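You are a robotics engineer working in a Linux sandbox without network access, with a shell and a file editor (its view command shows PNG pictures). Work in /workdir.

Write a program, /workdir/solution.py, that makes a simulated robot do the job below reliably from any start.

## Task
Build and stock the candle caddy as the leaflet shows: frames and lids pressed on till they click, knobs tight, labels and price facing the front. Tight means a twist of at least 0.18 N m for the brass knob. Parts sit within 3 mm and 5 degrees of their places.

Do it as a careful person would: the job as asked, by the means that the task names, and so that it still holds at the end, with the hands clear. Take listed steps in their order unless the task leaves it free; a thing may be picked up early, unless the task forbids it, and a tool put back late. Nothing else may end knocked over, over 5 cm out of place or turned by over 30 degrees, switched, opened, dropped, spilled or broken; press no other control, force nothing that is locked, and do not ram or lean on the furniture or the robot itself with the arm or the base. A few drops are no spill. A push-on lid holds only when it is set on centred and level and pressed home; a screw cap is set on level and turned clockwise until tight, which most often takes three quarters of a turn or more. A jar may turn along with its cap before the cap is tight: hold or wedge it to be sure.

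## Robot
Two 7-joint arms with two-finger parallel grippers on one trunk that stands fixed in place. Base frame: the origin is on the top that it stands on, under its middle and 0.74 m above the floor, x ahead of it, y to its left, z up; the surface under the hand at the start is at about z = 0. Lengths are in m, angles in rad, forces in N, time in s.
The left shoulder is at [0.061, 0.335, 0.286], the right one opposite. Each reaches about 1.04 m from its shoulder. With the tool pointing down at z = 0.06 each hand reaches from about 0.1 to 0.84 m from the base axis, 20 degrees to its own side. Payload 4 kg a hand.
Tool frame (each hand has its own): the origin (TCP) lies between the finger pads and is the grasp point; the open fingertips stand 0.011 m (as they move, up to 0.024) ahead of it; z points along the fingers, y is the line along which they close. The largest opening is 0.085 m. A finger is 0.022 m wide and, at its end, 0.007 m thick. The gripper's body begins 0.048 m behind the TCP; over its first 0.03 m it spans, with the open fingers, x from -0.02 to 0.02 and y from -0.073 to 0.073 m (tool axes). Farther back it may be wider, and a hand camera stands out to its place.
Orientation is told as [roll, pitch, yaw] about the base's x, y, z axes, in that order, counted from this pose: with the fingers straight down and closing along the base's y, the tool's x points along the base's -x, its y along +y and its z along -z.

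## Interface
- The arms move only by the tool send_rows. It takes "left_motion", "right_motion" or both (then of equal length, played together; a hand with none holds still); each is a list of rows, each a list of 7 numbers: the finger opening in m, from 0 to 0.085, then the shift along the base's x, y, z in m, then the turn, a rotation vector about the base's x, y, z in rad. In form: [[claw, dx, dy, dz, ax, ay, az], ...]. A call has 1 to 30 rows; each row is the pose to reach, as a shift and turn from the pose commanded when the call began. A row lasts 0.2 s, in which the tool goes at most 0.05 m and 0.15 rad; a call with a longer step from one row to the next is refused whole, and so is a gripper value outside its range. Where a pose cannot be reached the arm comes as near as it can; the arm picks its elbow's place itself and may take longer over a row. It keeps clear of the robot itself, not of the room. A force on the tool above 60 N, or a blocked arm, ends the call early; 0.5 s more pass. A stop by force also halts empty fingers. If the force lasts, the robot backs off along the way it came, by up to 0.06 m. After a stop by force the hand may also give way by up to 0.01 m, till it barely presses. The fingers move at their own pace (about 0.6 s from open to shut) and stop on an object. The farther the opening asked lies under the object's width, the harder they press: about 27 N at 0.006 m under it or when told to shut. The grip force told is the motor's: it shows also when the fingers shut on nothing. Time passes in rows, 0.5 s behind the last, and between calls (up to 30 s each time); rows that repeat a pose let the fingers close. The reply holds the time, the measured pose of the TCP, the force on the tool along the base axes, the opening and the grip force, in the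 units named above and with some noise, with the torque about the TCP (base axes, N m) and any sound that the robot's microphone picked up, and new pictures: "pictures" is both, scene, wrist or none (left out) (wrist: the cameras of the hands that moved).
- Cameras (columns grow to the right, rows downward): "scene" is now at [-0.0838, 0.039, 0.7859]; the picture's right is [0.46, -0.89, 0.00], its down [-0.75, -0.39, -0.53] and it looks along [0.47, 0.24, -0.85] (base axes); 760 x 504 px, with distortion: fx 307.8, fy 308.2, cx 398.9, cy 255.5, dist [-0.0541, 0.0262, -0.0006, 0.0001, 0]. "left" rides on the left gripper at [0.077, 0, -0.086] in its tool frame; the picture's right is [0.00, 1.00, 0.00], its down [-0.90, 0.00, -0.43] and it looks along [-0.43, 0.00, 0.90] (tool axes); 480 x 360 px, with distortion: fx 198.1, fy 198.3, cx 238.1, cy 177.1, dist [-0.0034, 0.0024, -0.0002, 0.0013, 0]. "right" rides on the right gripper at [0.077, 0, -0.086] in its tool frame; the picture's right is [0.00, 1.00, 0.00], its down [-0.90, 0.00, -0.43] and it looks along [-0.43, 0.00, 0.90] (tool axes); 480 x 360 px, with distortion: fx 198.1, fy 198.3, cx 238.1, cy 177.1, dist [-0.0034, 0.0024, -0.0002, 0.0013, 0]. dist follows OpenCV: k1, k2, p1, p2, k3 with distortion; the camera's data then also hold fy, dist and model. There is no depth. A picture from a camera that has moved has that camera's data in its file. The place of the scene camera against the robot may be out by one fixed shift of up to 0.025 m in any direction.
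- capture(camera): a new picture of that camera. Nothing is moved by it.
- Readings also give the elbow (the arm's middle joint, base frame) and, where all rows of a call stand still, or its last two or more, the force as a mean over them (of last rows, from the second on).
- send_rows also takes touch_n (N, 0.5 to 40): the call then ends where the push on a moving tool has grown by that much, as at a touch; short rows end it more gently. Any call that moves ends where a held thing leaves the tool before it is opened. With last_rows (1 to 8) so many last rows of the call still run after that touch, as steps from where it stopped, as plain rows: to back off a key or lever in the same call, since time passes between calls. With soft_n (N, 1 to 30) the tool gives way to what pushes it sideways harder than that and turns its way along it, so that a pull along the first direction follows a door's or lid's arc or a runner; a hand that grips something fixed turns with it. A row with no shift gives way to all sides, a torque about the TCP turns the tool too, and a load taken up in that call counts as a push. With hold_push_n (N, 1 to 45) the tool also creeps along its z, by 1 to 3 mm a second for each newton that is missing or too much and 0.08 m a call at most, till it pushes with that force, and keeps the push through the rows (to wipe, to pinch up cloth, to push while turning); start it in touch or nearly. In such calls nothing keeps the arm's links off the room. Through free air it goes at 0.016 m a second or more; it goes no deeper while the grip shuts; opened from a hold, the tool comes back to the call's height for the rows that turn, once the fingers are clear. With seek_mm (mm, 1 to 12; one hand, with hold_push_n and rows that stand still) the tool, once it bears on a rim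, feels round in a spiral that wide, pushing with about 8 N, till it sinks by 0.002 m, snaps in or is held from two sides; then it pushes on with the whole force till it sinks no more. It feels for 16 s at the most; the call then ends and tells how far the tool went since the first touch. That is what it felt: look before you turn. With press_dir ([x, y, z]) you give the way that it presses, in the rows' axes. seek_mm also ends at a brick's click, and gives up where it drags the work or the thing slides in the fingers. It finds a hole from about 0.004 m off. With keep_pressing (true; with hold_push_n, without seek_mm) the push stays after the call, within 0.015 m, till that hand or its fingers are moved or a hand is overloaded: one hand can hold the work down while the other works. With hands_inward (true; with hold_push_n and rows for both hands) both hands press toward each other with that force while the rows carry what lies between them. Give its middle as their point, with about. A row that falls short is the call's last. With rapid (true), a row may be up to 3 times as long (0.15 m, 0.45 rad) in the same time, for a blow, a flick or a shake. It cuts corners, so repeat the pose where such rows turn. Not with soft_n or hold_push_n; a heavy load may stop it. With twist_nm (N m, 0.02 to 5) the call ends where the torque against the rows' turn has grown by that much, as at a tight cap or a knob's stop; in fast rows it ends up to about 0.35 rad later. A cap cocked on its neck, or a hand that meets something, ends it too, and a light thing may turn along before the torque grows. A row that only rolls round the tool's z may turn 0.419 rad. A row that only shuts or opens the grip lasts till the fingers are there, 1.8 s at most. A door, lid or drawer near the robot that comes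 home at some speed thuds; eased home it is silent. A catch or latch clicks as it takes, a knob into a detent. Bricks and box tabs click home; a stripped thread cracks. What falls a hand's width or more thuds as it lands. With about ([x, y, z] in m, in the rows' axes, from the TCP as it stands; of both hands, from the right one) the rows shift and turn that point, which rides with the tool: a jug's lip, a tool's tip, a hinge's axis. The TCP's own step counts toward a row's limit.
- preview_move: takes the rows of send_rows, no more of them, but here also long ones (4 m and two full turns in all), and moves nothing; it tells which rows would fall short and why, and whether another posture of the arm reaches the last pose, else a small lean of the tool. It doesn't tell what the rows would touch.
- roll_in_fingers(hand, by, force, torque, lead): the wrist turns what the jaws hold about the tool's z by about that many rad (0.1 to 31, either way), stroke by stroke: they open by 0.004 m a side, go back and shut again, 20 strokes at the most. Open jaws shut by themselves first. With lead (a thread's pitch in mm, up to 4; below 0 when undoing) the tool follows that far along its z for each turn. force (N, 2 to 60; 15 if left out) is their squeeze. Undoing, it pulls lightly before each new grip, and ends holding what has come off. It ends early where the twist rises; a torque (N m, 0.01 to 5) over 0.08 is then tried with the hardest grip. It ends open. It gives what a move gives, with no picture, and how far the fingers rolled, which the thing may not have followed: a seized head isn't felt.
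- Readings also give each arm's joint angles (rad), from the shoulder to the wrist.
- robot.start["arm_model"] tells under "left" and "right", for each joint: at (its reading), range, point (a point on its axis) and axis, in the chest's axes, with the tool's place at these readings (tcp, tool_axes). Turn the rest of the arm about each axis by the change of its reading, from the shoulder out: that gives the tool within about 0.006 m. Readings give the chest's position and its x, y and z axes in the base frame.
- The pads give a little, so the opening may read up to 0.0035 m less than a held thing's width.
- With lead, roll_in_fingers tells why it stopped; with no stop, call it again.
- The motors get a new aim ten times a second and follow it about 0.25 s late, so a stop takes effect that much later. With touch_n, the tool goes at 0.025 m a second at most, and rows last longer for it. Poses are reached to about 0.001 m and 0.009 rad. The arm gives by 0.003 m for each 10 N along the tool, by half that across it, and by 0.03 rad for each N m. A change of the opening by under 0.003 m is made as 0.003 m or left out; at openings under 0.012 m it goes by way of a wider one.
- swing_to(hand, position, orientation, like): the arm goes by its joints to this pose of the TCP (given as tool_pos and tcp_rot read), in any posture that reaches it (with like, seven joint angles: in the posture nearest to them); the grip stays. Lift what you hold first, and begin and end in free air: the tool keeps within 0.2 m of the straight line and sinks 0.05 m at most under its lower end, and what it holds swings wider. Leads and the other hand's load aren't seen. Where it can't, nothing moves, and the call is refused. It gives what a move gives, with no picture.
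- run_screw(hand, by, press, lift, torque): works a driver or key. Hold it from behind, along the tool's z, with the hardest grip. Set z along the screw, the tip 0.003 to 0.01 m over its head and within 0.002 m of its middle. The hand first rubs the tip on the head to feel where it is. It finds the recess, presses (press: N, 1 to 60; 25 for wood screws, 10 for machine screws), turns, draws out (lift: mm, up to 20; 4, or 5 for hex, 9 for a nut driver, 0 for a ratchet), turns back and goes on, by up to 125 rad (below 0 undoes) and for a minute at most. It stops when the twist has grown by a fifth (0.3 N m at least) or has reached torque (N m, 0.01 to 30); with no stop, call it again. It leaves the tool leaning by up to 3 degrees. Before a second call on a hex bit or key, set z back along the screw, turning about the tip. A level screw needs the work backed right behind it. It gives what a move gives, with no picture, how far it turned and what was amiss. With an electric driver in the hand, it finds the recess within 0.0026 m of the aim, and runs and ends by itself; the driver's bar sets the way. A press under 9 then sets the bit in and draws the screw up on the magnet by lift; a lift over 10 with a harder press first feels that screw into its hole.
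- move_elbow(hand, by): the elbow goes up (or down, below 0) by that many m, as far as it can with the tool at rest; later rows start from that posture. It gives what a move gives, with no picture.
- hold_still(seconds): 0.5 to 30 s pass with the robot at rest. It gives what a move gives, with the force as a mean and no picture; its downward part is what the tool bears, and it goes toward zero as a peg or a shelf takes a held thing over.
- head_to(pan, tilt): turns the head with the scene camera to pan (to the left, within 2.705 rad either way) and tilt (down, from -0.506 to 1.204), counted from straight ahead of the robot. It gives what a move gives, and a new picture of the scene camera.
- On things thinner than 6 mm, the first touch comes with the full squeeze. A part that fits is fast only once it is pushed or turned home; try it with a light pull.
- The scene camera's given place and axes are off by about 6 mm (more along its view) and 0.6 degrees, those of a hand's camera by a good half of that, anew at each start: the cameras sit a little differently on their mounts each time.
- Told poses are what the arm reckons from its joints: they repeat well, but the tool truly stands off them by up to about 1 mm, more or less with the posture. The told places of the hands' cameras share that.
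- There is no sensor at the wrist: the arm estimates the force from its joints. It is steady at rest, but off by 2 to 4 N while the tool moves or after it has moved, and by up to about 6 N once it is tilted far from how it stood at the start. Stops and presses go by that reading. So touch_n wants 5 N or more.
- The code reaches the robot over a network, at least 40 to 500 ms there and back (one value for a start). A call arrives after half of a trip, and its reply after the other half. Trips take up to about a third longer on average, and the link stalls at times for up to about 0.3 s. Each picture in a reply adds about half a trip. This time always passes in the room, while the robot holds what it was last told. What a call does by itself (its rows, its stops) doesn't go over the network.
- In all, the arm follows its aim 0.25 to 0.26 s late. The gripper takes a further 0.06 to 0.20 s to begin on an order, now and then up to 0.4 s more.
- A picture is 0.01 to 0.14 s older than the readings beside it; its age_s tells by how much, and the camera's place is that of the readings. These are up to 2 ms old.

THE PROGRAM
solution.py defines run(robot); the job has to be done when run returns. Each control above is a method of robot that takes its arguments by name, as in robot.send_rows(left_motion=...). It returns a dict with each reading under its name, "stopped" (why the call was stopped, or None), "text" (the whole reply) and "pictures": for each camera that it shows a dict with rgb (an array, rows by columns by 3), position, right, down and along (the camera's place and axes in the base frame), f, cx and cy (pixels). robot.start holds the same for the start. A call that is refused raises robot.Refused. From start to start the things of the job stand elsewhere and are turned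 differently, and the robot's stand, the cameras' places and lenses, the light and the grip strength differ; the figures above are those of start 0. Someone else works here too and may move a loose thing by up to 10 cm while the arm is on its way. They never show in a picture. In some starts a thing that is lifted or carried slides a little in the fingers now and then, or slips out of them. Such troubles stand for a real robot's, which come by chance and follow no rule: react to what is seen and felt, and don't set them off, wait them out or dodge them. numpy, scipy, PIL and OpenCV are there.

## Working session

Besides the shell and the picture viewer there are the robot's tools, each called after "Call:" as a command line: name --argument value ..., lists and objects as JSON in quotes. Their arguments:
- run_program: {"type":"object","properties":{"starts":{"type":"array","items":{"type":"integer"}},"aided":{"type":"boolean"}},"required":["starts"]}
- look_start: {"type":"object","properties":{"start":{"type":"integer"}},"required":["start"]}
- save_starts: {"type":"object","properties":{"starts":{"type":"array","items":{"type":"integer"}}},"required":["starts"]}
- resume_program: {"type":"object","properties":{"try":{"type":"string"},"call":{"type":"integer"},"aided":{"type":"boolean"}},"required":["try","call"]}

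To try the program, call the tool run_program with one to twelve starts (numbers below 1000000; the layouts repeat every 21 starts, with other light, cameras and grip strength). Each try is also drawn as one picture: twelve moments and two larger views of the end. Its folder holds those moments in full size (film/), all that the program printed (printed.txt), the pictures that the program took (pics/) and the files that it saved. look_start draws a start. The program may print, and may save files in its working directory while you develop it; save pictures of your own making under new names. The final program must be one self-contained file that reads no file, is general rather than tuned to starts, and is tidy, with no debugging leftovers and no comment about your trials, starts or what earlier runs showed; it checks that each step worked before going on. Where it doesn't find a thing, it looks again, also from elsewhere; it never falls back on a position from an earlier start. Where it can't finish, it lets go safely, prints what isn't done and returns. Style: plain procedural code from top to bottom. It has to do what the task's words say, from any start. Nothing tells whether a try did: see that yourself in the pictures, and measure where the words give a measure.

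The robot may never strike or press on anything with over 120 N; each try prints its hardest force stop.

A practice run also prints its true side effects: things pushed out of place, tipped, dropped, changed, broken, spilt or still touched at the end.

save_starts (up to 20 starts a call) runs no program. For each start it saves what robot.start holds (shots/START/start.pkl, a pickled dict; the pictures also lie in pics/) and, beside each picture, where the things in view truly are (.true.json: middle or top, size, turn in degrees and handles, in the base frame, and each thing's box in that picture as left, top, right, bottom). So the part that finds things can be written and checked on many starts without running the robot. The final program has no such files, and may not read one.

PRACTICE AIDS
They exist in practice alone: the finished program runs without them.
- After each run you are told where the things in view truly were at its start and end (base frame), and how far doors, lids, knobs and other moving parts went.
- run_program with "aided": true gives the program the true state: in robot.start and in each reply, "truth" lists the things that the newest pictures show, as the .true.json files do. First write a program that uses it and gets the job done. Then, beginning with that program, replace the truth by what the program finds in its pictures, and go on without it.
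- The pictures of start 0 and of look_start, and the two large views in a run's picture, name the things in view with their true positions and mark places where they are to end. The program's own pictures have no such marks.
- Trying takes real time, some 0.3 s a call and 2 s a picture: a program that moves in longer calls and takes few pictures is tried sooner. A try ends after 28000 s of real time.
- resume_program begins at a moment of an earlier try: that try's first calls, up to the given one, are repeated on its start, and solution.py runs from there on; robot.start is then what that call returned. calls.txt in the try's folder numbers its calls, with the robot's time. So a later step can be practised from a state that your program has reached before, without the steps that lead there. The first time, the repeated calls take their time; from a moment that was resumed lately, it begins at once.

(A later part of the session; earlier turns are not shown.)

```bash
cd /workdir && wc -l src/* && cat dev/mk.sh && cat src/10_head.py src/20_solids.py src/22_parts.py
```

```text
   87 src/10_head.py
   33 src/20_solids.py
  127 src/22_parts.py
  271 src/30_arms.py
  184 src/40_fit.py
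   87 src/45_pose.py
  100 src/50_find.py
  249 src/55_look.py
  130 src/60_plan.py
  153 src/70_handle.py
  225 src/80_steps.py
   57 src/90_run.py
 1703 total
#!/bin/bash
# mk.sh: final build; mk.sh log [experiment file]: with logging
cd /workdir
if [ -n "$1" ]; then cat src/*.py dev/log.py $2 > solution.py; else cat src/*.py > solution.py; fi
python3 -m py_compile solution.py && (python3 -m pyflakes solution.py 2>/dev/null | head)
(cd tmp && python3 -c "import runpy; runpy.run_path('../solution.py')")
"""Builds and stocks the candle caddy."""
from collections import namedtuple
from itertools import chain, islice, product

import cv2
import numpy as np
from numpy.linalg import inv as inverse
from scipy.ndimage import gaussian_filter1d
from scipy.spatial.transform import Rotation

PI = np.pi
DOWN = np.diag([-1.0, 1.0, -1.0])      # tool axes with the fingers straight down

# What the program knows while it runs; filled in by run().
state = {}


class Mishap(Exception):
    """Something went wrong; the step has to be begun again."""


# ---------------------------------------------------------------- geometry

def frame(at=(0, 0, 0), axes=np.eye(3)):
    pose = np.eye(4)
    pose[:3, :3], pose[:3, 3] = axes, at
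    return pose


def turn(x=0.0, y=0.0, z=0.0):
    return Rotation.from_rotvec([x, y, z]).as_matrix()


def upright(x, y, z, yaw):
    return frame((x, y, z), turn(z=yaw))


def apply(pose, points):
    return np.asarray(points, float) @ pose[:3, :3].T + pose[:3, 3]


def yaw_of(pose):
    return np.arctan2(pose[1, 0] - pose[0, 1], pose[0, 0] + pose[1, 1])


def lean_of(pose):
    return np.arccos(np.clip(pose[2, 2], -1, 1))


def is_tipped(*poses):
    return max(lean_of(pose) for pose in poses) > 0.3


def wrap(angle):
    return (angle + PI) % (2 * PI) - PI


def unit(vector):
    return vector / np.linalg.norm(vector, axis=-1, keepdims=True)


def turn_between(a, b):
    """Rotation vector, in base axes, that takes the axes of pose a to those of pose b."""
    return Rotation.from_matrix(b[:3, :3] @ a[:3, :3].T).as_rotvec()


def distance(a, b):
    return np.linalg.norm(a[:3, 3] - b[:3, 3])


def apart(a, b):
    """The level distance between two poses."""
    return np.linalg.norm(a[:2, 3] - b[:2, 3])


def shifted(pose, by):
    return frame(pose[:3, 3] + by, pose[:3, :3])


def above(pose, height):
    return shifted(pose, (0, 0, height))


def around(count):
    return np.arange(count) * 2 * PI / count


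# ---------------------------------------------------------------- shapes of the parts

# Colours as shares of the table's colour. Nothing is measured against "unknown".
PAINTS = {"table": (1.0, 1.0, 1.0), "iron": (0.29, 0.28, 0.27), "hole": (0.08, 0.08, 0.08),
          "oak": (0.88, 0.72, 0.48), "walnut": (0.52, 0.35, 0.28), "brass": (0.72, 0.52, 0.1),
          "brown": (0.33, 0.22, 0.13), "green": (0.24, 0.32, 0.23), "wax": (0.6, 0.55, 0.45),
          "label": (0.92, 0.9, 0.84), "steel": (0.6, 0.6, 0.6), "slate": (0.17, 0.17, 0.17),
          "unknown": (0.0, 0.0, 0.0)}
PAINT_INDEX = {name: i for i, name in enumerate(PAINTS)}
COLOURS = np.array(list(PAINTS.values()))


def block(x, y, z, paint):
    """A box given by its three ranges."""
    ranges = np.array([x, y, z], float)
    return {"pose": frame(ranges.mean(1)), "half": np.abs(ranges[:, 1] - ranges[:, 0]) / 2,
            "round": False, "bore": 0.0, "paint": PAINT_INDEX[paint]}


def rod(a, b, radius, paint, bore=0.0):
    """A cylinder from a to b, a tube if it has a bore."""
    a, b = np.array(a, float), np.array(b, float)
    z = unit(b - a)
    x = unit(np.cross((0, 1, 0) if abs(z[1]) < 0.9 else (1, 0, 0), z))
    return {"pose": frame((a + b) / 2, np.column_stack([x, np.cross(z, x), z])),
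            "half": np.array([radius, radius, np.linalg.norm(b - a) / 2]),
            "round": True, "bore": bore, "paint": PAINT_INDEX[paint]}


def disc(x, y, z, radius, paint, bore=0.0):
    return rod((x, y, z[0]), (x, y, z[1]), radius, paint, bore)



def fence(half_x, half_y, foot, top):
    """A rail on balusters round a tray."""
    solids = []
    for side in (-1, 1):
        solids += [rod((-half_x, side * half_y, top), (half_x, side * half_y, top), 0.0018, "iron"),
                   rod((side * half_x, -half_y, top), (side * half_x, half_y, top), 0.0018, "iron")]
        solids += [disc(x, side * half_y, (foot, top), 0.0008, "iron") for x in np.linspace(-half_x, half_x, 9)]
    return solids


def jar(colour):
    """A candle; its glossy side mirrors the table, so only rim and wax show their edges."""
    return [disc(0, 0, (0.0476, 0.0625), 0.0235, colour, bore=0.0204), disc(0, 0, (0, 0.0484), 0.0205, "wax"),
            disc(0, 0, (0, 0.0612), 0.0236, "unknown", bore=0.0233)]


def label(colour):
    """A candle's label and the glass round it: skins that reach by an arc to either side of the front."""
    return [dict(disc(0, 0, (0.022, 0.0525), 0.0238, "label"), arc=0.762),
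            dict(disc(0, 0, (0.008, 0.0605), 0.0237, colour), arc=1.15)]


# Each part stands on z = 0 of its own frame. The caddy's length is x, and its front faces -y.
SIDES = (-1, 1)
POST_X, POST_Y = 0.145, 0.042
SHAPES = {
    "base": [block((-0.14, 0.14), (-0.05, 0.05), (0.010, 0.0117), "iron"),
             block((-0.0358, 0.0358), (-0.064, -0.05), (0.004, 0.018), "iron"),
             block((-0.0315, 0.0315), (-0.0606, -0.0546), (0.0179, 0.01805), "hole")]
    + fence(0.128, 0.047, 0.0117, 0.0347)
    + [block((i * 0.138, i * 0.152), (-0.05, 0.05), (0, 0.011), "iron") for i in SIDES]
    + [disc(i * POST_X, j * POST_Y, (0.011, 0.036), 0.0062, "iron") for i in SIDES for j in SIDES]
    + [disc(i * POST_X, j * POST_Y, (0.0359, 0.03605), 0.0032, "hole") for i in SIDES for j in SIDES],
    "tier": [block((-0.1403, 0.1403), (-0.029, 0.029), (0, 0.003), "iron")]
    + fence(0.1206, 0.028, 0.003, 0.025)
    + [block((i * 0.1497, i * 0.158), (-0.029, 0.029), (0, 0.003), "iron") for i in SIDES]
    + [block((i * 0.13, i * 0.155), (j * 0.0097, j * 0.0288), (0, 0.003), "iron") for i in SIDES for j in SIDES],
    "frame": [block((-0.003, 0.003), (-0.008, 0.008), (0.1155, 0.2225), "iron"),
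              block((-0.006, 0.006), (-0.029, 0.029), (0.110, 0.1157), "iron"),
              disc(0, 0, (0.2225, 0.25), 0.003, "steel")]
    + [disc(0, j * POST_Y, (0, 0.057), 0.0026, "iron") for j in SIDES]
    + [disc(0, j * POST_Y, (0.022, 0.0257), 0.0056, "iron") for j in SIDES]
    + [rod((0, j * POST_Y, 0.057), (0, j * 0.0225, 0.110), 0.0026, "iron") for j in SIDES],
    "bar": [block((-0.163, 0.163), (-0.0109, 0.0109), (0, 0.0158), "walnut")]
    + [disc(i * POST_X, 0, (0.0157, 0.01585), 0.0049, "hole") for i in SIDES],
    "brown candle": jar("brown"),
    "green candle": jar("green"),
    "lid": [disc(0, 0, (0.007, 0.0158), 0.0245, "oak"), disc(0, 0, (0.0158, 0.017), 0.0233, "oak"),
            disc(0, 0, (0, 0.007), 0.019, "unknown")],
    "knob": [disc(0, 0, (0, 0.019), 0.0125, "brass"), disc(0, 0, (0.019, 0.024), 0.0083, "brass")],
    "sign": [block((-0.03, 0.03), (-0.002, 0.002), (0, 0.034), "oak"),
             block((-0.03, 0.03), (-0.0021, -0.002), (0, 0.034), "slate")],
    "stand": [block((-0.0398, 0.0398), (-0.0198, 0.0198), (0, 0.0176), "oak")],
    "rack": [block((-0.073, 0.073), (-0.06, 0.06), (0, 0.028), "oak")],
}


def family(kind):
    return kind.split()[-1]


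def is_round(kind):
    return all(solid["round"] for solid in SHAPES[kind])


def tip_of(gap):
    """How far the fingertips stand ahead of the tool point."""
    return 0.011 + 0.013 * (1 - min(gap / 0.085, 1) ** 2.3)


def hand_solids(gap):
    """Fingers, linkage, body, wrist and camera, in the tool's frame."""
    tip, inner = tip_of(gap), gap / 2
    solids = [disc(0, 0, (-0.15, -0.078), 0.04, "unknown"), disc(0, 0, (-0.35, -0.14), 0.047, "unknown"),
              block((-0.02, 0.02), (-0.064 - gap / 9, 0.064 + gap / 9), (-0.1, -0.048), "unknown"),
              block((0.03, 0.1), (-0.05, 0.05), (-0.14, -0.09), "unknown")]
    for side in SIDES:
        solids += [block((-0.011, 0.011), (side * inner, side * (inner + 0.008)), (tip - 0.02, tip), "unknown"),
                   block((-0.012, 0.012), (side * inner, side * (inner + 0.015)), (tip - 0.04, tip - 0.018), "unknown"),
                   block((-0.02, 0.02), (side * (inner - 0.004), side * (inner + 0.03)), (-0.05, tip - 0.038), "unknown")]
    return solids


def surface_points(solids, spacing=0.007):
    """Points spread over the surfaces of solids."""
    clouds = []
    for solid in solids:
        half = solid["half"]
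        grid = np.stack(np.meshgrid(*(np.linspace(-1, 1, int(2 * h / spacing) + 2) for h in half)), -1).reshape(-1, 3)
        grid = grid[np.abs(grid).max(1) == 1]
        if solid["round"]:
            grid[:, :2] *= np.abs(grid[:, :2]).max(1, keepdims=True) / (np.hypot(grid[:, :1], grid[:, 1:2]) + 1e-9)
        clouds.append(apply(solid["pose"], grid * half))
    cloud = np.vstack(clouds)
    return cloud[np.unique(np.round(cloud / 0.003), axis=0, return_index=True)[1]]


def bounds_of(points):
    return block(*zip(points.min(0), points.max(0)), "unknown")


def gaps_to(solids, points):
    """How far each point lies from the nearest of some solids; below zero inside one."""
    gaps = np.full(len(points), np.inf)
    for solid in solids:
        local = np.abs(apply(inverse(solid["pose"]), points))
        if solid["round"]:
            beyond = np.column_stack([np.hypot(local[:, 0], local[:, 1]), local[:, 2]]) - solid["half"][1:]
        else:
            beyond = local - solid["half"]
        gaps = np.minimum(gaps, np.linalg.norm(np.maximum(beyond, 0), axis=1) + np.minimum(beyond.max(1), 0))
    return gaps


SURFACES = {kind: surface_points(solids) for kind, solids in SHAPES.items()}
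BOUNDS = {kind: bounds_of(points) for kind, points in SURFACES.items()}


def middle_of(kind, pose):
    return frame((pose @ BOUNDS[kind]["pose"])[:3, 3])


def resting(kind, axes):
    """The pose of a part that rests on the table with its axes turned so, and its middle over the origin."""
    points = SURFACES[kind] @ axes.T
    return frame((*-(points.min(0) + points.max(0))[:2] / 2, -points[:, 2].min()), axes)
```

```bash
cd /workdir && cat src/30_arms.py
```

```text
# ---------------------------------------------------------------- moving the arms

HANDS = ("left", "right")
UPPER_ARM, FOREARM, WRIST_TO_TOOL = 0.42, 0.314, 0.31
OPEN = 0.085
CLEAR_HEIGHT = 0.38                    # a hand this high passes over everything on the table
TOUCH = 6


def call(control, **arguments):
    """Uses one of the robot's controls and keeps its readings."""
    try:
        reply = getattr(state["robot"], control)(**arguments)
    except state["robot"].Refused as refusal:
        raise Mishap(f"{control} was refused: {refusal}") from None
    state["readings"].update(reply)
    state["heard"] += str(reply.get("heard", ""))
    load = state["load"]
    if load:
        put(load["thing"], tool(load["hand"]) @ load["held"])
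    return reply


def put(thing, pose):
    """Notes a thing's new pose; what stands in or on it goes along."""
    for other in state["things"]:
        if other["support"] is thing:
            put(other, pose @ inverse(thing["pose"]) @ other["pose"])
    thing["pose"] = pose


def reading(hand, name):
    return np.array(state["readings"][hand + "_" + name], float)


def tool(hand):
    return frame(reading(hand, "tool_pos"), Rotation.from_euler("xyz", reading(hand, "tcp_rot")).as_matrix() @ DOWN)


def pointing(at, heading, lean=0.0):
    """A tool pose with the camera on the side of heading; the hand leans to that side by lean."""
    return frame(at, turn(z=heading + PI) @ turn(y=-lean) @ DOWN)


def heading_of(pose):
    return np.arctan2(pose[1, 0], pose[0, 0])


def posture(hand, pose):
    """The joint angles for a tool pose with the elbow up, or None if that is out of easy reach."""
    wrist = pose[:3, 3] - WRIST_TO_TOOL * pose[:3, 2] - state["shoulder"][hand]
    reach = np.linalg.norm(wrist)
    if not 0.255 < reach < 0.712:
        return None
    bearing = np.arctan2(wrist[1], wrist[0])
    elbow = np.arccos((reach ** 2 - UPPER_ARM ** 2 - FOREARM ** 2) / (2 * UPPER_ARM * FOREARM))
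    slope = np.arccos(wrist[2] / reach) + np.arccos((reach ** 2 + FOREARM ** 2 - UPPER_ARM ** 2) / (2 * reach * FOREARM))
    local = (turn(z=bearing) @ turn(y=slope)).T @ pose[:3, :3]
    twist, bend = np.arctan2(local[1, 2], local[0, 2]), np.arccos(local[2, 2])
    roll = np.arctan2(-local[2, 1], local[2, 0])
    if not (0.25 < bend < 1.95 and abs(roll) < 2.85 and abs(twist) < PI / 2):
        return None
    mirror = 1 if hand == "left" else -1
    return np.array([-mirror * bearing, slope - elbow, 0, elbow, mirror * twist, bend, mirror * roll])


def follow(hand, poses, gap=None, **options):
    """Sends the tool through poses, one row each. Returns whether a touch ended the move."""
    state["gap"][hand] = state["gap"][hand] if gap is None else gap
    for first in range(0, len(poses), 21):
        aim, some = state["aim"][hand], poses[first:first + 21]
        rows = [[float(v) for v in (state["gap"][hand], *(pose[:3, 3] - aim[:3, 3]), *turn_between(aim, pose))]
                for pose in some]
        stopped = call("send_rows", **{hand + "_motion": rows}, **options)["stopped"]
        now = tool(hand)
        miss = max(distance(now, some[-1]), 0.1 * np.linalg.norm(turn_between(now, some[-1])))
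        state["aim"][hand] = now if stopped or miss > 0.0015 else some[-1]
        if state["load"] and not holding():
            raise Mishap(f"the {state['load']['thing']['kind']} has slipped out")
        if stopped and "touch_n" in options:
            return True
        if (stopped or miss > 0.02) and "hold_push_n" not in options:
            raise Mishap(stopped or f"the {hand} hand fell short")
    return False


def holding():
    load = state["load"]
    return bool(load) and reading(load["hand"], "finger_gap") > load["width"] - 0.004


def line(start, goal, step=0.04):
    """Poses on the straight way from start to goal."""
    rotation = turn_between(start, goal)
    count = int(max(distance(start, goal) / step, np.linalg.norm(rotation) / 0.13)) + 1
    return [frame(start[:3, 3] + share * (goal[:3, 3] - start[:3, 3]), turn(*(share * rotation)) @ start[:3, :3])
            for share in np.arange(1, count + 1) / count]


def glide(hand, goal, step=0.04, **options):
    return follow(hand, line(state["aim"][hand], goal, step), **options)


def settle(hand, goal, within, point=(0, 0, 0)):
    """Trims what the arm misses goal by, as it shows at a point that rides with the tool."""
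    for _ in range(3):
        miss, twist = apply(goal, point) - apply(tool(hand), point), turn_between(tool(hand), goal)
        twist *= np.linalg.norm(twist) > 0.007
        if np.linalg.norm(miss[:2]) < within and not twist.any():
            break
        aim = state["aim"][hand]
        axes = turn(*(0.8 * twist)) @ aim[:3, :3]
        glide(hand, frame(apply(aim, point) + 0.8 * miss - axes @ point, axes))


def lower(hand, goal, **options):
    """Goes level to above goal and then down to it."""
    aim = state["aim"][hand]
    over = above(goal, max(0, aim[2, 3] - goal[2, 3]))
    return follow(hand, line(aim, over) + line(over, goal, 0.02), **options)


def rise(hand, by):
    glide(hand, above(state["aim"][hand], by), 0.02)


def set_gap(hand, gap):
    """Opens or shuts the fingers; returns the opening that they come to."""
    follow(hand, [state["aim"][hand]], gap)
    return float(reading(hand, "finger_gap"))


def polar(hand, pose):
    """Radius, bearing and height of a tool pose round its shoulder, and its roll, pitch and yaw."""
    x, y, _ = pose[:3, 3] - state["shoulder"][hand]
    angles = Rotation.from_matrix(pose[:3, :3] @ DOWN).as_euler("xyz")
    joints = posture(hand, pose)
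    roll = (reading(hand, "joint angles") if joints is None else joints)[6] * (1 if hand == "left" else -1)
    middle = np.arctan2(y, x) - PI - roll
    return np.array([np.hypot(x, y), np.arctan2(y, x), pose[2, 3], *angles[:2], middle + wrap(angles[2] - middle)])


def pose_at(hand, corner):
    radius, bearing, height, *angles = corner
    at = state["shoulder"][hand][:2] + radius * np.array([np.cos(bearing), np.sin(bearing)])
    return frame((*at, height), Rotation.from_euler("xyz", angles).as_matrix() @ DOWN)


def arc(hand, corners):
    """Poses along a path given by polar corners."""
    poses = []
    for a, b in zip(corners, corners[1:]):
        length = np.linalg.norm((b - a)[:3] * (1, max(a[0], b[0]), 1))
        count = int(np.ceil(max(length / 0.04, np.linalg.norm((b - a)[3:]) / 0.12) - 0.01))
        poses += [pose_at(hand, corner) for corner in np.linspace(a, b, count + 1)[1:]]
    return poses


def rests_on(thing, other):
    """Whether a thing is the other, or stands in or on it."""
    return thing is not None and (thing is other or rests_on(thing["support"], other))


def obstacles(but=None):
    """Points on the fixtures and on all things but one and what that carries."""
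    return np.vstack([state["fixtures"]] + [apply(thing["pose"], SURFACES[thing["kind"]])
                                            for thing in state["things"] if not rests_on(thing, but)])


def corners_of(solids):
    return np.vstack([apply(solid["pose"], CORNERS * solid["half"]) for solid in solids])


def over_table(solids, pose):
    return apply(pose, corners_of(solids))[:, 2].min()


def clearance(solids, pose, points):
    """The room between points and solids that ride on a tool at pose."""
    local, corners = apply(inverse(pose), points), corners_of(solids)
    close = np.all((local > corners.min(0) - 0.05) & (local < corners.max(0) + 0.05), axis=1)
    return gaps_to(solids, local[close]).min(initial=0.05)


def moving_solids(hand, load):
    """A hand and what it holds, in the tool's frame."""
    if not load:
        return hand_solids(state["gap"][hand])
    box = BOUNDS[load["thing"]["kind"]]
    return hand_solids(load["width"]) + [dict(box, pose=load["held"] @ box["pose"])]


def detours(a, b):
    """Corners between two polar ones: first plain ways up, round and down, then ways picked at random."""
    lowest = max(a[2], b[2])
    for margin in (0.03, 0.015):
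        for height in np.arange(lowest, 0.56, 0.03):
            for most, least in ((1, 0), (0.52, 0.28), (0.42, 0.36), (0.3, 0.2)):
                yield margin, [np.r_[np.clip(end[0], least, most), end[1], height, end[3:]] for end in (a, b)]
    chance = np.random.default_rng(0)
    for _ in range(600):
        up, down = (end + chance.uniform(-1, 1, 6) * (0.08, 0.1, 0, 0, 0, 0) * chance.integers(2)
                    + (0, 0, chance.uniform(0, 0.25), 0, 0, 0) for end in (a, b))
        via = a + (b - a) * chance.uniform(size=6)
        via[[0, 2]] = chance.uniform(0.25, 0.62), lowest + chance.uniform(0, 0.2)
        yield 0.015, [up, via, down]


def route(hand, start, goal, load=None):
    """A clear way from start to goal for a hand and its load, or None."""
    solids, points = moving_solids(hand, load), obstacles(load and load["thing"])
    a, b = polar(hand, start), polar(hand, goal)

    def room_at(pose):
        return min(clearance(solids, pose, points), over_table(solids, pose))

    rooms = [room_at(start), room_at(goal)]
    for margin, corners in detours(a, b):
        poses = arc(hand, [a, *corners, b])
        joints = [posture(hand, pose) for pose in poses[2:]]
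        if any(angles is None for angles in joints) or np.abs(np.diff(joints, axis=0)).max(initial=0) > 1:
            continue
        if all(room_at(pose) > min([margin] + [
                room - 0.002 + 0.15 * apart(pose, end) for room, end in zip(rooms, (start, goal))]) for pose in poses):
            return poses or [goal]
    return None


def swing(hand, goal):
    """Lifts the empty hand clear and takes it by its joints to a high pose, with the elbow up."""
    now = polar(hand, state["aim"][hand])
    if now[2] < CLEAR_HEIGHT - 0.01:
        clear = pose_at(hand, np.r_[np.clip(now[0], 0.25, 0.45), now[1], CLEAR_HEIGHT, now[3:]])
        follow(hand, route(hand, state["aim"][hand], clear) or line(state["aim"][hand], clear))
    stopped = call("swing_to", hand=hand, position=goal[:3, 3].tolist(), like=posture(hand, goal).tolist(),
                   orientation=Rotation.from_matrix(goal[:3, :3] @ DOWN).as_euler("xyz").tolist())["stopped"]
    state["aim"][hand] = tool(hand)
    if stopped:
        raise Mishap(stopped)


def park(hand):
    """Raises an arm out of the other's way."""
    if hand not in state["parked"]:
        bearing = 0.0 if hand == "right" else 1.0
        at = state["shoulder"][hand][:2] + 0.36 * np.array([np.cos(bearing), np.sin(bearing)])
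        swing(hand, pointing((*at, 0.66), bearing, -0.6))
        state["parked"].add(hand)


def travel(hand, goal, gap=None):
    """Takes a hand to goal, clear of everything, while the other is parked."""
    park(HANDS[hand == "left"])
    state["gap"][hand] = state["gap"][hand] if gap is None else gap
    wrist = apply(tool(hand), (0, 0, -WRIST_TO_TOOL)) - state["shoulder"][hand]
    aside = (reading(hand, "elbow") - state["shoulder"][hand]) @ unit(np.cross(wrist, (0, 0, 1)))
    if hand not in state["parked"] and abs(aside) > 0.13:
        call("move_elbow", hand=hand, by=0.2)
    poses = None if hand in state["parked"] else route(hand, state["aim"][hand], goal, state["load"])
    if poses is None and not state["load"]:
        end = polar(hand, goal)
        high = pose_at(hand, np.r_[np.clip(end[0], 0.3, 0.42), end[1], max(end[2], CLEAR_HEIGHT), 0, 0, end[5]])
        if posture(hand, high) is None:
            high = pointing(high[:3, 3], end[1])
        state["parked"].discard(hand)
        swing(hand, high)
        poses = route(hand, state["aim"][hand], goal)
    if poses is None:
        raise Mishap(f"the {hand} hand has no clear way")
    follow(hand, poses)
```

```bash
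cd /workdir && cat src/40_fit.py src/45_pose.py src/50_find.py
```

```text
# ---------------------------------------------------------------- fitting shapes to pictures

CORNERS = np.array([(x, y, z) for x in (-1, 1) for y in (-1, 1) for z in (-1, 1)], float)
SWELL = -0.1                           # pixels by which dark things seem larger


def project(view, points, camera=None):
    """Pixels of base-frame points."""
    q = apply(inverse(view["camera"] if camera is None else camera), points)
    depth = np.maximum(q[..., 2], 1e-3)
    x, y = np.clip(q[..., 0] / depth, -2, 2), np.clip(q[..., 1] / depth, -2, 2)
    k1, k2, p1, p2, k3 = view["dist"]
    r2 = x * x + y * y
    gain = 1 + r2 * (k1 + r2 * (k2 + r2 * k3))
    lens = view["lens"]
    return np.stack([lens[0, 0] * (x * gain + 2 * p1 * x * y + p2 * (r2 + 2 * x * x)) + lens[0, 2],
                     lens[1, 1] * (y * gain + p1 * (r2 + 2 * y * y) + 2 * p2 * x * y) + lens[1, 2]], -1)


def rays_of(view, pixels):
    flat = cv2.undistortPoints(pixels.reshape(-1, 1, 2).astype(float), view["lens"], view["dist"])[:, 0]
    return unit(np.column_stack([flat, np.ones(len(flat))]) @ view["camera"][:3, :3].T)


def in_picture(view, pixels, margin):
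    rows, columns = view["rgb"].shape[:2]
    return np.all((pixels > margin) & (pixels < np.array([columns, rows]) - 1 - margin), -1)


def sample(picture, pixels):
    """The picture's values at a 2-d array of pixels."""
    pixels = pixels.astype(np.float32)
    return cv2.remap(picture, pixels[..., 0], pixels[..., 1], cv2.INTER_CUBIC, borderMode=cv2.BORDER_REPLICATE)


def round_span(origin, rays, radius):
    a = rays[:, 0] ** 2 + rays[:, 1] ** 2
    b = rays[:, :2] @ origin[:2]
    square = b * b - a * (origin[:2] @ origin[:2] - radius ** 2)
    root = np.sqrt(np.where(square > 0, square, np.nan))
    return (-b - root) / a, (-b + root) / a


def cast(view, scene, pixels):
    """Paint and distance of the first solid behind each pixel. A scene is a list of (solids, pose)."""
    flat = pixels.reshape(-1, 2)
    rays, eye = rays_of(view, flat), view["camera"][:3, 3]
    paint, depth = np.zeros(len(flat), int), np.full(len(flat), np.inf)
    for solids, pose in scene:
        poses = pose @ np.array([solid["pose"] for solid in solids])
        halves = np.array([solid["half"] for solid in solids])
        outlines = project(view, np.einsum("sij,skj->ski", poses[:, :3, :3], halves[:, None] * CORNERS)
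                           + poses[:, None, :3, 3])
        for solid, place, low, high in zip(solids, poses, outlines.min(1) - 4, outlines.max(1) + 4):
            some = np.flatnonzero((flat[:, 0] > low[0]) & (flat[:, 0] < high[0])
                                  & (flat[:, 1] > low[1]) & (flat[:, 1] < high[1]))
            if len(some) == 0:
                continue
            origin, local = (eye - place[:3, 3]) @ place[:3, :3], rays[some] @ place[:3, :3] + 1e-12
            a, b = (-solid["half"] - origin) / local, (solid["half"] - origin) / local
            enter, leave = np.minimum(a, b).max(1), np.maximum(a, b).min(1)
            if solid["round"]:
                a, b = round_span(origin, local, solid["half"][0])
                enter, leave = np.maximum(enter, a), np.minimum(leave, b)
            if "arc" in solid:
                in_front = -(origin[1] + a * local[:, 1]) > solid["half"][0] * np.cos(solid["arc"])
                enter = np.where((enter == a) & in_front, enter, np.inf)
            if solid["bore"]:
                a, b = round_span(origin, local, solid["bore"])
                enter = np.where((enter > a) & (enter < b), b, enter)
            hit = (enter < leave) & (enter > 0) & (enter < depth[some])
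            paint[some[hit]], depth[some[hit]] = solid["paint"], enter[hit]
    return paint.reshape(pixels.shape[:-1]), depth.reshape(pixels.shape[:-1])


def edges_of(solid, eye, focal):
    """Points on a solid's edges (in shares of its half sizes), their directions, and a wire's half width."""
    half, points, directions = solid["half"], [], []
    pixel = np.linalg.norm(eye) / focal
    spacing = 2.5 * pixel

    def line(through, axis):
        count = int(max(1, 2 * half[axis] / spacing))
        along = np.tile(np.array(through, float), (count, 1))
        along[:, axis] = (np.arange(count) + 0.5) * 2 / count - 1
        points.append(along)
        directions.append(np.tile(np.eye(3)[axis], (count, 1)))

    if "arc" in solid:
        angles = np.linspace(-0.9, 0.9, int(2 * solid["arc"] * half[0] / spacing) + 2) * solid["arc"]
        x, y = np.sin(angles), -np.cos(angles)
        for side in SIDES:
            points.append(np.column_stack([x, y, np.full(len(x), side)]))
            directions.append(np.column_stack([-y, x, np.zeros(len(x))]))
            line((side * np.sin(solid["arc"]), -np.cos(solid["arc"]), 0), 2)
    elif solid["round"]:
        for radius in (r for r in (half[0], solid["bore"]) if r > 2 * pixel):
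            angles = np.linspace(0, 2 * PI, int(max(10, 2 * PI * radius / spacing)), endpoint=False)
            x, y = np.cos(angles), np.sin(angles)
            for end in (-1, 1):
                points.append(np.column_stack([x * radius / half[0], y * radius / half[0], np.full(len(x), end)]))
                directions.append(np.column_stack([-y, x, np.zeros(len(x))]))
        for side in (-1, 1):
            angle = np.arctan2(eye[1], eye[0]) + side * np.arccos(min(1, half[0] / np.hypot(*eye[:2])))
            line((np.cos(angle), np.sin(angle), 0), 2)
    else:
        for axis in range(3):
            for corner in CORNERS[CORNERS[:, axis] > 0]:
                line(corner, axis)
    steps = sum(map(len, points))
    if solid["round"] and half[0] < min(2.5 * pixel, half[2]):
        line((0, 0, 0), 2)
    points = np.vstack(points)
    return points, np.vstack(directions), np.where(np.arange(len(points)) < steps, 0.0, half[0])


def expected_edges(view, solids, pose, others):
    """The places where a part should show a clear step of colour, or a thin wire, in a view."""
    eye, focal = view["camera"][:3, 3], view["lens"][0, 0]
    parts = []
    for index, solid in enumerate(solids):
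        shares, directions, wire = edges_of(solid, apply(inverse(pose @ solid["pose"]), eye), focal)
        parts.append((apply(solid["pose"], shares * solid["half"]), directions @ solid["pose"][:3, :3].T, wire,
                      shares, np.full(len(wire), index)))
    points, directions, wire, shares, owner = (np.concatenate(column) for column in zip(*parts))
    world = apply(pose, points)
    pixels = project(view, world)
    along = project(view, apply(pose, points + 1e-4 * directions)) - pixels
    away = np.linalg.norm(world - eye, axis=1)
    scene = [(solids, pose)] + others
    keep = np.flatnonzero(in_picture(view, pixels, 5) & (np.linalg.norm(along, axis=1) * away > 2e-5 * focal))
    if len(keep):
        keep = keep[cast(view, scene, pixels[keep])[1] > away[keep] - 0.0005 - 4 * wire[keep]]
    if len(keep) == 0:
        return None
    normal = unit(along[keep])[:, ::-1] * (1, -1)
    width = np.linalg.norm(project(view, world[keep] + wire[keep, None] * unit(
        np.cross(directions[keep] @ pose[:3, :3].T, world[keep] - eye))) - pixels[keep], axis=1)
    steps = np.array([-3.0, -2.0, -1.0, -0.1, 0.1, 1.0, 2.0, 3.0])
    offsets = steps + np.sign(steps) * 1.15 * width[:, None]
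    paint = cast(view, scene, pixels[keep, None] + offsets[..., None] * normal[:, None])[0]
    own = np.array([solid["paint"] for solid in solids])[owner[keep]]
    before, after = paint[:, 0], np.where(width > 0, own, paint[:, -1])
    contrast = COLOURS[after] - COLOURS[before]
    clean = (paint[:, :4] == paint[:, :1]).all(1) & (paint[:, 4:] == paint[:, -1:]).all(1)
    clean &= np.where(width > 0, paint[:, 0] == paint[:, -1], True) & (paint != PAINT_INDEX["unknown"]).all(1)
    light = np.minimum(COLOURS[before].sum(1), COLOURS[after].sum(1)) > 1.3
    contrast -= light[:, None] * contrast.mean(1, keepdims=True)       # shade is as dark as these: go by hue
    clean &= np.linalg.norm(contrast, axis=1) > np.where(light, 0.15, 0.3)
    if not clean.any():
        return None
    keep = keep[clean]
    return {"points": points[keep], "pixels": pixels[keep], "normal": normal[clean], "width": width[clean],
            "contrast": contrast[clean], "shares": shares[keep], "owner": owner[keep]}


def find_edges(view, edges, reach):
    """Searches across each expected edge; adds where the picture has it and whether it was there."""
    offsets = np.arange(-reach - 4, reach + 4.1, 0.5)
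    normal = edges["normal"]
    across = edges["pixels"][:, None] + offsets[None, :, None] * normal[:, None]
    along = (normal[:, ::-1] * (1, -1))[:, None]
    colours = sum(sample(view["rgb"], across + side * along) for side in (-0.8, 0, 0.8)) / 3
    profile = np.einsum("nkc,nc->nk", colours, edges["contrast"]) / (edges["contrast"] ** 2).sum(1)[:, None]
    step = 7 * gaussian_filter1d(profile, 1.6, axis=1, order=1, mode="nearest")
    ridge = -22 * gaussian_filter1d(profile, 2.6, axis=1, order=2, mode="nearest")
    response = np.where(edges["width"][:, None] > 0, ridge, step)
    peaks = (response >= np.roll(response, 1, 1)) & (response > np.roll(response, -1, 1)) & (np.abs(offsets) <= reach)
    merit = np.where(peaks, np.minimum(response, 0.7) * (1 - 0.5 * (offsets / reach) ** 2), 0)
    best, rows = np.clip(merit.argmax(1), 1, len(offsets) - 2), np.arange(len(normal))
    left, middle, right = (response[rows, best + k] for k in (-1, 0, 1))
    found = (merit.max(1) > 0) & (middle > 0.18)
    offset = offsets[best] + 0.25 * (left - right) / np.minimum(left - 2 * middle + right, -1e-6)
    offset = np.where(found, offset, 0)
    return dict(edges, found=found, target=edges["pixels"] + offset[:, None] * normal,
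                swell=np.where(edges["width"] > 0, 0, np.sign(edges["contrast"].sum(1).round(3))))


def misses(view, edges, pose, swell, camera=None):
    """Pixels by which the found edges lie off the part's; dark things seem larger by swell."""
    pixels = project(view, apply(pose, edges["points"]), camera)
    return ((edges["target"] - pixels) * edges["normal"]).sum(1) - swell * edges["swell"]



FIXED = 1e-5                           # the spread of what is known


def nudge(change):
    return frame(change[:3], turn(*change[3:]))


def solve(residuals, change, spread, scale, worth=60):
    """Robust least squares for a small change, whose parts are expected within their spread.

    Neighbouring edges err alike, so all residuals together count as worth independent ones."""
    for _ in range(4):
        misfit = residuals(change)
        slopes = np.column_stack([(residuals(change + step) - misfit) / 1e-5 for step in 1e-5 * np.eye(len(change))])
        weights = min(1, worth / len(misfit)) / (scale ** 2 + misfit ** 2) / (1 + (misfit / (3 * scale)) ** 2)
        change = change - np.linalg.solve((slopes.T * weights) @ slopes + np.diag(spread ** -2.0),
                                          (slopes.T * weights) @ misfit + change / spread ** 2)
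    return change


def fast_in(thing, other):
    return thing["support"] is other and thing.get("fast", False)


def surroundings(view, thing):
    """What may hide a thing in a view, or lie behind it."""
    near = [other for other in state["things"] if other is not thing and not fast_in(other, thing) and (
        in_picture(view, project(view, apply(other["pose"], SURFACES[other["kind"]][::20])), -20).any())]
    return [(hand_solids(view["gap"]), view["tool"])] + [(SHAPES[other["kind"]], other["pose"]) for other in near]


def solids_of(thing):
    """A thing's shape as far as it is known, with its label and with the parts that are fast in it."""
    solids, colour = SHAPES[thing["kind"]], thing["kind"].split()[0]
    if family(thing["kind"]) == "candle" and is_tipped(thing["pose"]):
        solids = solids[:2] + [disc(0, 0, (0, 0.0476), 0.0235, colour)]
    elif family(thing["kind"]) == "candle" and thing.get("front"):
        solids = solids + label(colour)
    return solids + [dict(solid, pose=inverse(thing["pose"]) @ other["pose"] @ solid["pose"])
                     for other in state["things"] if fast_in(other, thing) for solid in SHAPES[other["kind"]]]


def fit(views, thing, spread, pivot, change):
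    """Moves a thing's pose onto the edges in views, by about spread along and round the pivot's axes.

    Begins at a guessed change. Returns the pose, the share of the expected edges that are there, and their number."""
    rest, solids = inverse(pivot) @ thing["pose"], solids_of(thing)
    spread, scenes = np.array(spread), [surroundings(view, thing) for view in views]
    if is_round(thing["kind"]) and abs(thing["pose"][2, 2]) > 0.95:
        spread[5] = FIXED
    for reach in (5, 3, 2):
        expected = [expected_edges(view, solids, pivot @ nudge(change) @ rest, scene) for view, scene in zip(views, scenes)]
        edges = [(view, find_edges(view, some, reach)) for view, some in zip(views, expected) if some]
        found = np.concatenate([np.zeros(0, bool)] + [some["found"] for _, some in edges])
        if found.sum() < 8:
            return thing["pose"], 0.0, 0

        def misfits(c):
            return np.concatenate([misses(view, some, pivot @ nudge(c) @ rest, SWELL) for view, some in edges])[found]

        change = solve(misfits, change, spread, reach / 6)
    count = (np.abs(misfits(change)) < 0.8).sum()
    return pivot @ nudge(change) @ rest, count / len(found), count


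def take_view(hand):
    """A picture from a hand's camera at rest, with the table's colour as white."""
    call("hold_still", seconds=0.5)
    picture = call("capture", camera=hand)["pictures"][hand]
    u, _, v = np.linalg.svd(np.column_stack([picture[axis] for axis in ("right", "down", "along")]))
    told = frame(picture["position"], u @ v)
    view = {"rgb": np.array(picture["rgb"], np.float32), "told": told, "camera": told @ state["mount"][hand],
            "tool": tool(hand), "gap": float(reading(hand, "finger_gap")), "dist": np.array(picture["dist"], float),
            "lens": np.array([[picture["f"], 0, picture["cx"]], [0, picture["fy"], picture["cy"]], [0, 0, 1]], float)}
    return whiten(view)


def whiten(view):
    rows, columns = view["rgb"].shape[:2]
    pixels = np.stack(np.meshgrid(np.arange(0, columns, 6), np.arange(0, rows, 6)), -1).reshape(-1, 2)
    rays, eye = rays_of(view, pixels), view["camera"][:3, 3]
    x, y, _ = (eye - rays * eye[2] / np.minimum(rays[:, 2:], -1e-3)).T
    table = (x > 0.05) & (x < 0.6) & (y > -0.3) & (y < 0.78)
    colours = view["rgb"][pixels[:, 1], pixels[:, 0]][table | (table.mean() < 0.15)]
    brightness = colours.sum(1)
    return dict(view, rgb=view["rgb"] / np.median(colours[brightness >= np.percentile(brightness, 78)], axis=0))

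# ---------------------------------------------------------------- finding things on the table

# Mean and spread of log brightness, log red/green and log green/blue, with the table as white.
TINTS = {"table": ((-0.15, 0.0, 0.01), (0.25, 0.03, 0.05)), "floor": ((-0.2, 0.03, 0.15), (0.2, 0.03, 0.05)),
         "iron": ((-1.35, 0.07, 0.1), (0.35, 0.05, 0.08)), "brown": ((-0.95, 0.22, 0.18), (0.35, 0.07, 0.09)),
         "green": ((-0.95, -0.1, 0.13), (0.35, 0.06, 0.09)), "oak": ((-0.4, 0.19, 0.33), (0.2, 0.045, 0.06)),
         "brass": ((-0.6, 0.23, 0.85), (0.35, 0.08, 0.25)), "wax": ((-0.42, 0.09, 0.18), (0.15, 0.025, 0.035))}
# How each kind looks from above: at which height it shows its outline, in which tints, and its least score.
LOOKS = {"base": (0.0109, ("iron",), 0.55), "tier": (0.002, ("iron",), 0.55), "bar": (0.012, ("brown",), 0.45),
         "rack": (0.026, ("oak",), 0.45), "stand": (0.015, ("oak",), 0.45), "lid": (0.015, ("oak",), 0.6),
         "knob": (0.014, ("brass",), 0.4), "candle": (0.045, ("brown", "green", "wax"), 0.43),
         "frame": (0.006, ("iron",), 0.3), "sign": (0.002, ("iron", "oak"), 0.3)}
CELL = 0.004
GRID = np.stack(np.meshgrid(np.arange(0.0, 0.74, CELL), np.arange(-0.42, 0.86, CELL)), -1)
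TABLE_TOP = (np.linalg.norm(GRID, axis=2) > 0.08) & (GRID[..., 0] < 0.66)


def tints_in(view):
    """For each pixel the odds of each tint, and whether the gripper and the things known in the view leave it free."""
    if "tints" not in view:
        rgb = cv2.GaussianBlur(view["rgb"], (0, 0), 0.6) + 0.02
        features = np.log(np.stack([rgb.mean(2), rgb[..., 0] / rgb[..., 1], rgb[..., 1] / rgb[..., 2]], -1))
        odds = {name: (1 + (((features - mean) / spread) ** 2).sum(2) / 6) ** -4.5 / np.prod(spread)
                for name, (mean, spread) in TINTS.items()}
        total = sum(odds.values()) + 1
        view["tints"] = {name: (odd / total).astype(np.float32) for name, odd in odds.items()}
        rows, columns = rgb.shape[:2]
        pixels = np.stack(np.meshgrid(np.arange(2, columns, 4), np.arange(2, rows, 4)), -1)
        free = np.isinf(cast(view, [(hand_solids(view["gap"]), view["tool"])] + view.get("known", []), pixels)[1])
        view["free"] = cv2.resize(cv2.erode(free.astype(np.float32), np.ones((3, 3))), (columns, rows))
    return view["tints"], view["free"]


def share_at(views, tints, points):
    """The share of the tints at a 2-d array of points, as the views have it together, and how well each is seen."""
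    total, weights = 0, 0
    for view in views:
        odds, free = tints_in(view)
        pixels, eye = project(view, points), view["camera"][:3, 3]
        weight = (sample(free, pixels) > 0.9) * in_picture(view, pixels, 2) * (
            eye[2] / np.linalg.norm(points - eye, axis=2)) ** 4
        total, weights = total + weight * sample(sum(odds[tint] for tint in tints), pixels), weights + weight
    return (total / (weights + 1e-6)).astype(np.float32), weights


def sightings(views, kind, axes=np.eye(3)):
    """Poses at which the views show the outline of a kind with its axes turned so, each with a score, the best first."""
    height, tints, _ = LOOKS[family(kind)]
    rest, radius = resting(kind, axes), np.linalg.norm(np.abs(axes[:2]) @ BOUNDS[kind]["half"])
    height = height if axes[2, 2] > 0.5 else middle_of(kind, rest)[2, 3]
    share, weights = share_at(views, tints, np.dstack([GRID, np.full(GRID.shape[:2], height)]))
    size = int((radius + 0.02) / CELL)
    x, y = np.meshgrid(*[CELL * np.arange(-size, size + 1)] * 2)
    beyond = gaps_to(SHAPES[kind], apply(inverse(rest), np.dstack([x, y, 0 * x + height])).reshape(-1, 3))
    inside, band = np.clip(0.3 - beyond / CELL, 0, 1), (beyond > 0.004) & (beyond < 0.016)
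    pattern = (inside / inside.sum() - band / band.sum()).reshape(x.shape)
    yaws = [0.0] if is_round(kind) and abs(axes[2, 2]) > 0.5 else around(int(2 * PI * radius / 0.008))
    scores = [cv2.filter2D(share, -1, cv2.warpAffine(
        pattern, cv2.getRotationMatrix2D((size, size), -np.degrees(yaw), 1), x.shape), borderType=cv2.BORDER_CONSTANT)
        for yaw in yaws]
    score, turned = np.max(scores, 0) * (weights > 0.02) * state["open"], np.argmax(scores, 0)
    peaks = np.argwhere((score > 0.15) & (score == cv2.dilate(score, np.ones((9, 9)))))
    found = [(score[i, j], upright(*GRID[i, j], 0, yaws[turned[i, j]]) @ rest) for i, j in peaks]
    return sorted(found, key=lambda sighting: -sighting[0])


def mean_share(views, tints, pose, x, y, z):
    """The share of the tints in a box, given by its ranges in a thing's frame."""
    points = np.stack(np.meshgrid(*(np.linspace(*span, 5) for span in (x, y, z))), -1).reshape(5, -1, 3)
    share, weights = share_at(views, tints, apply(pose, points))
    return (share * weights).sum() / (weights.sum() + 1e-6)


def colour_fits(views, kind, pose):
    """Whether a candle at a pose has the colour of a kind."""
    green, brown = (mean_share(views, (tint,), pose, (-0.018, 0.018), (-0.018, 0.018), (0.005, 0.05))
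                    for tint in ("green", "brown"))
    return family(kind) != "candle" or (green > 0.6 * brown) == (kind == "green candle")


def holder_in_front(views, pose):
    """The base's pose, turned so that its sign holder is where the views show it."""
    return max((pose @ frame((0, shift, 0), turn(z=flip)) for flip in (0, PI) for shift in (-0.004, 0, 0.004)),
               key=lambda p: mean_share(views, ("iron",), p, (-0.025, 0.025), (-0.062, -0.056), (0.01, 0.016))
               - mean_share(views, ("iron",), p, (-0.025, 0.025), (0.056, 0.062), (0.01, 0.016)) - apart(p, pose))


def taken(pose, things):
    """Whether one of the things stands at a place."""
    return any(gaps_to([BOUNDS[thing["kind"]]], apply(inverse(thing["pose"]), [(*pose[:2, 3], 0.01)])) < 0.008
               for thing in things)


def spot(views, kind, known):
    """The upright sightings of a kind that none of the known things explains, the best first."""
    poses = [pose for score, pose in sightings(views, kind)
             if score > LOOKS[family(kind)][2] and not taken(pose, known) and colour_fits(views, kind, pose)]
    return [holder_in_front(views, pose) for pose in poses] if kind == "base" else poses
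```

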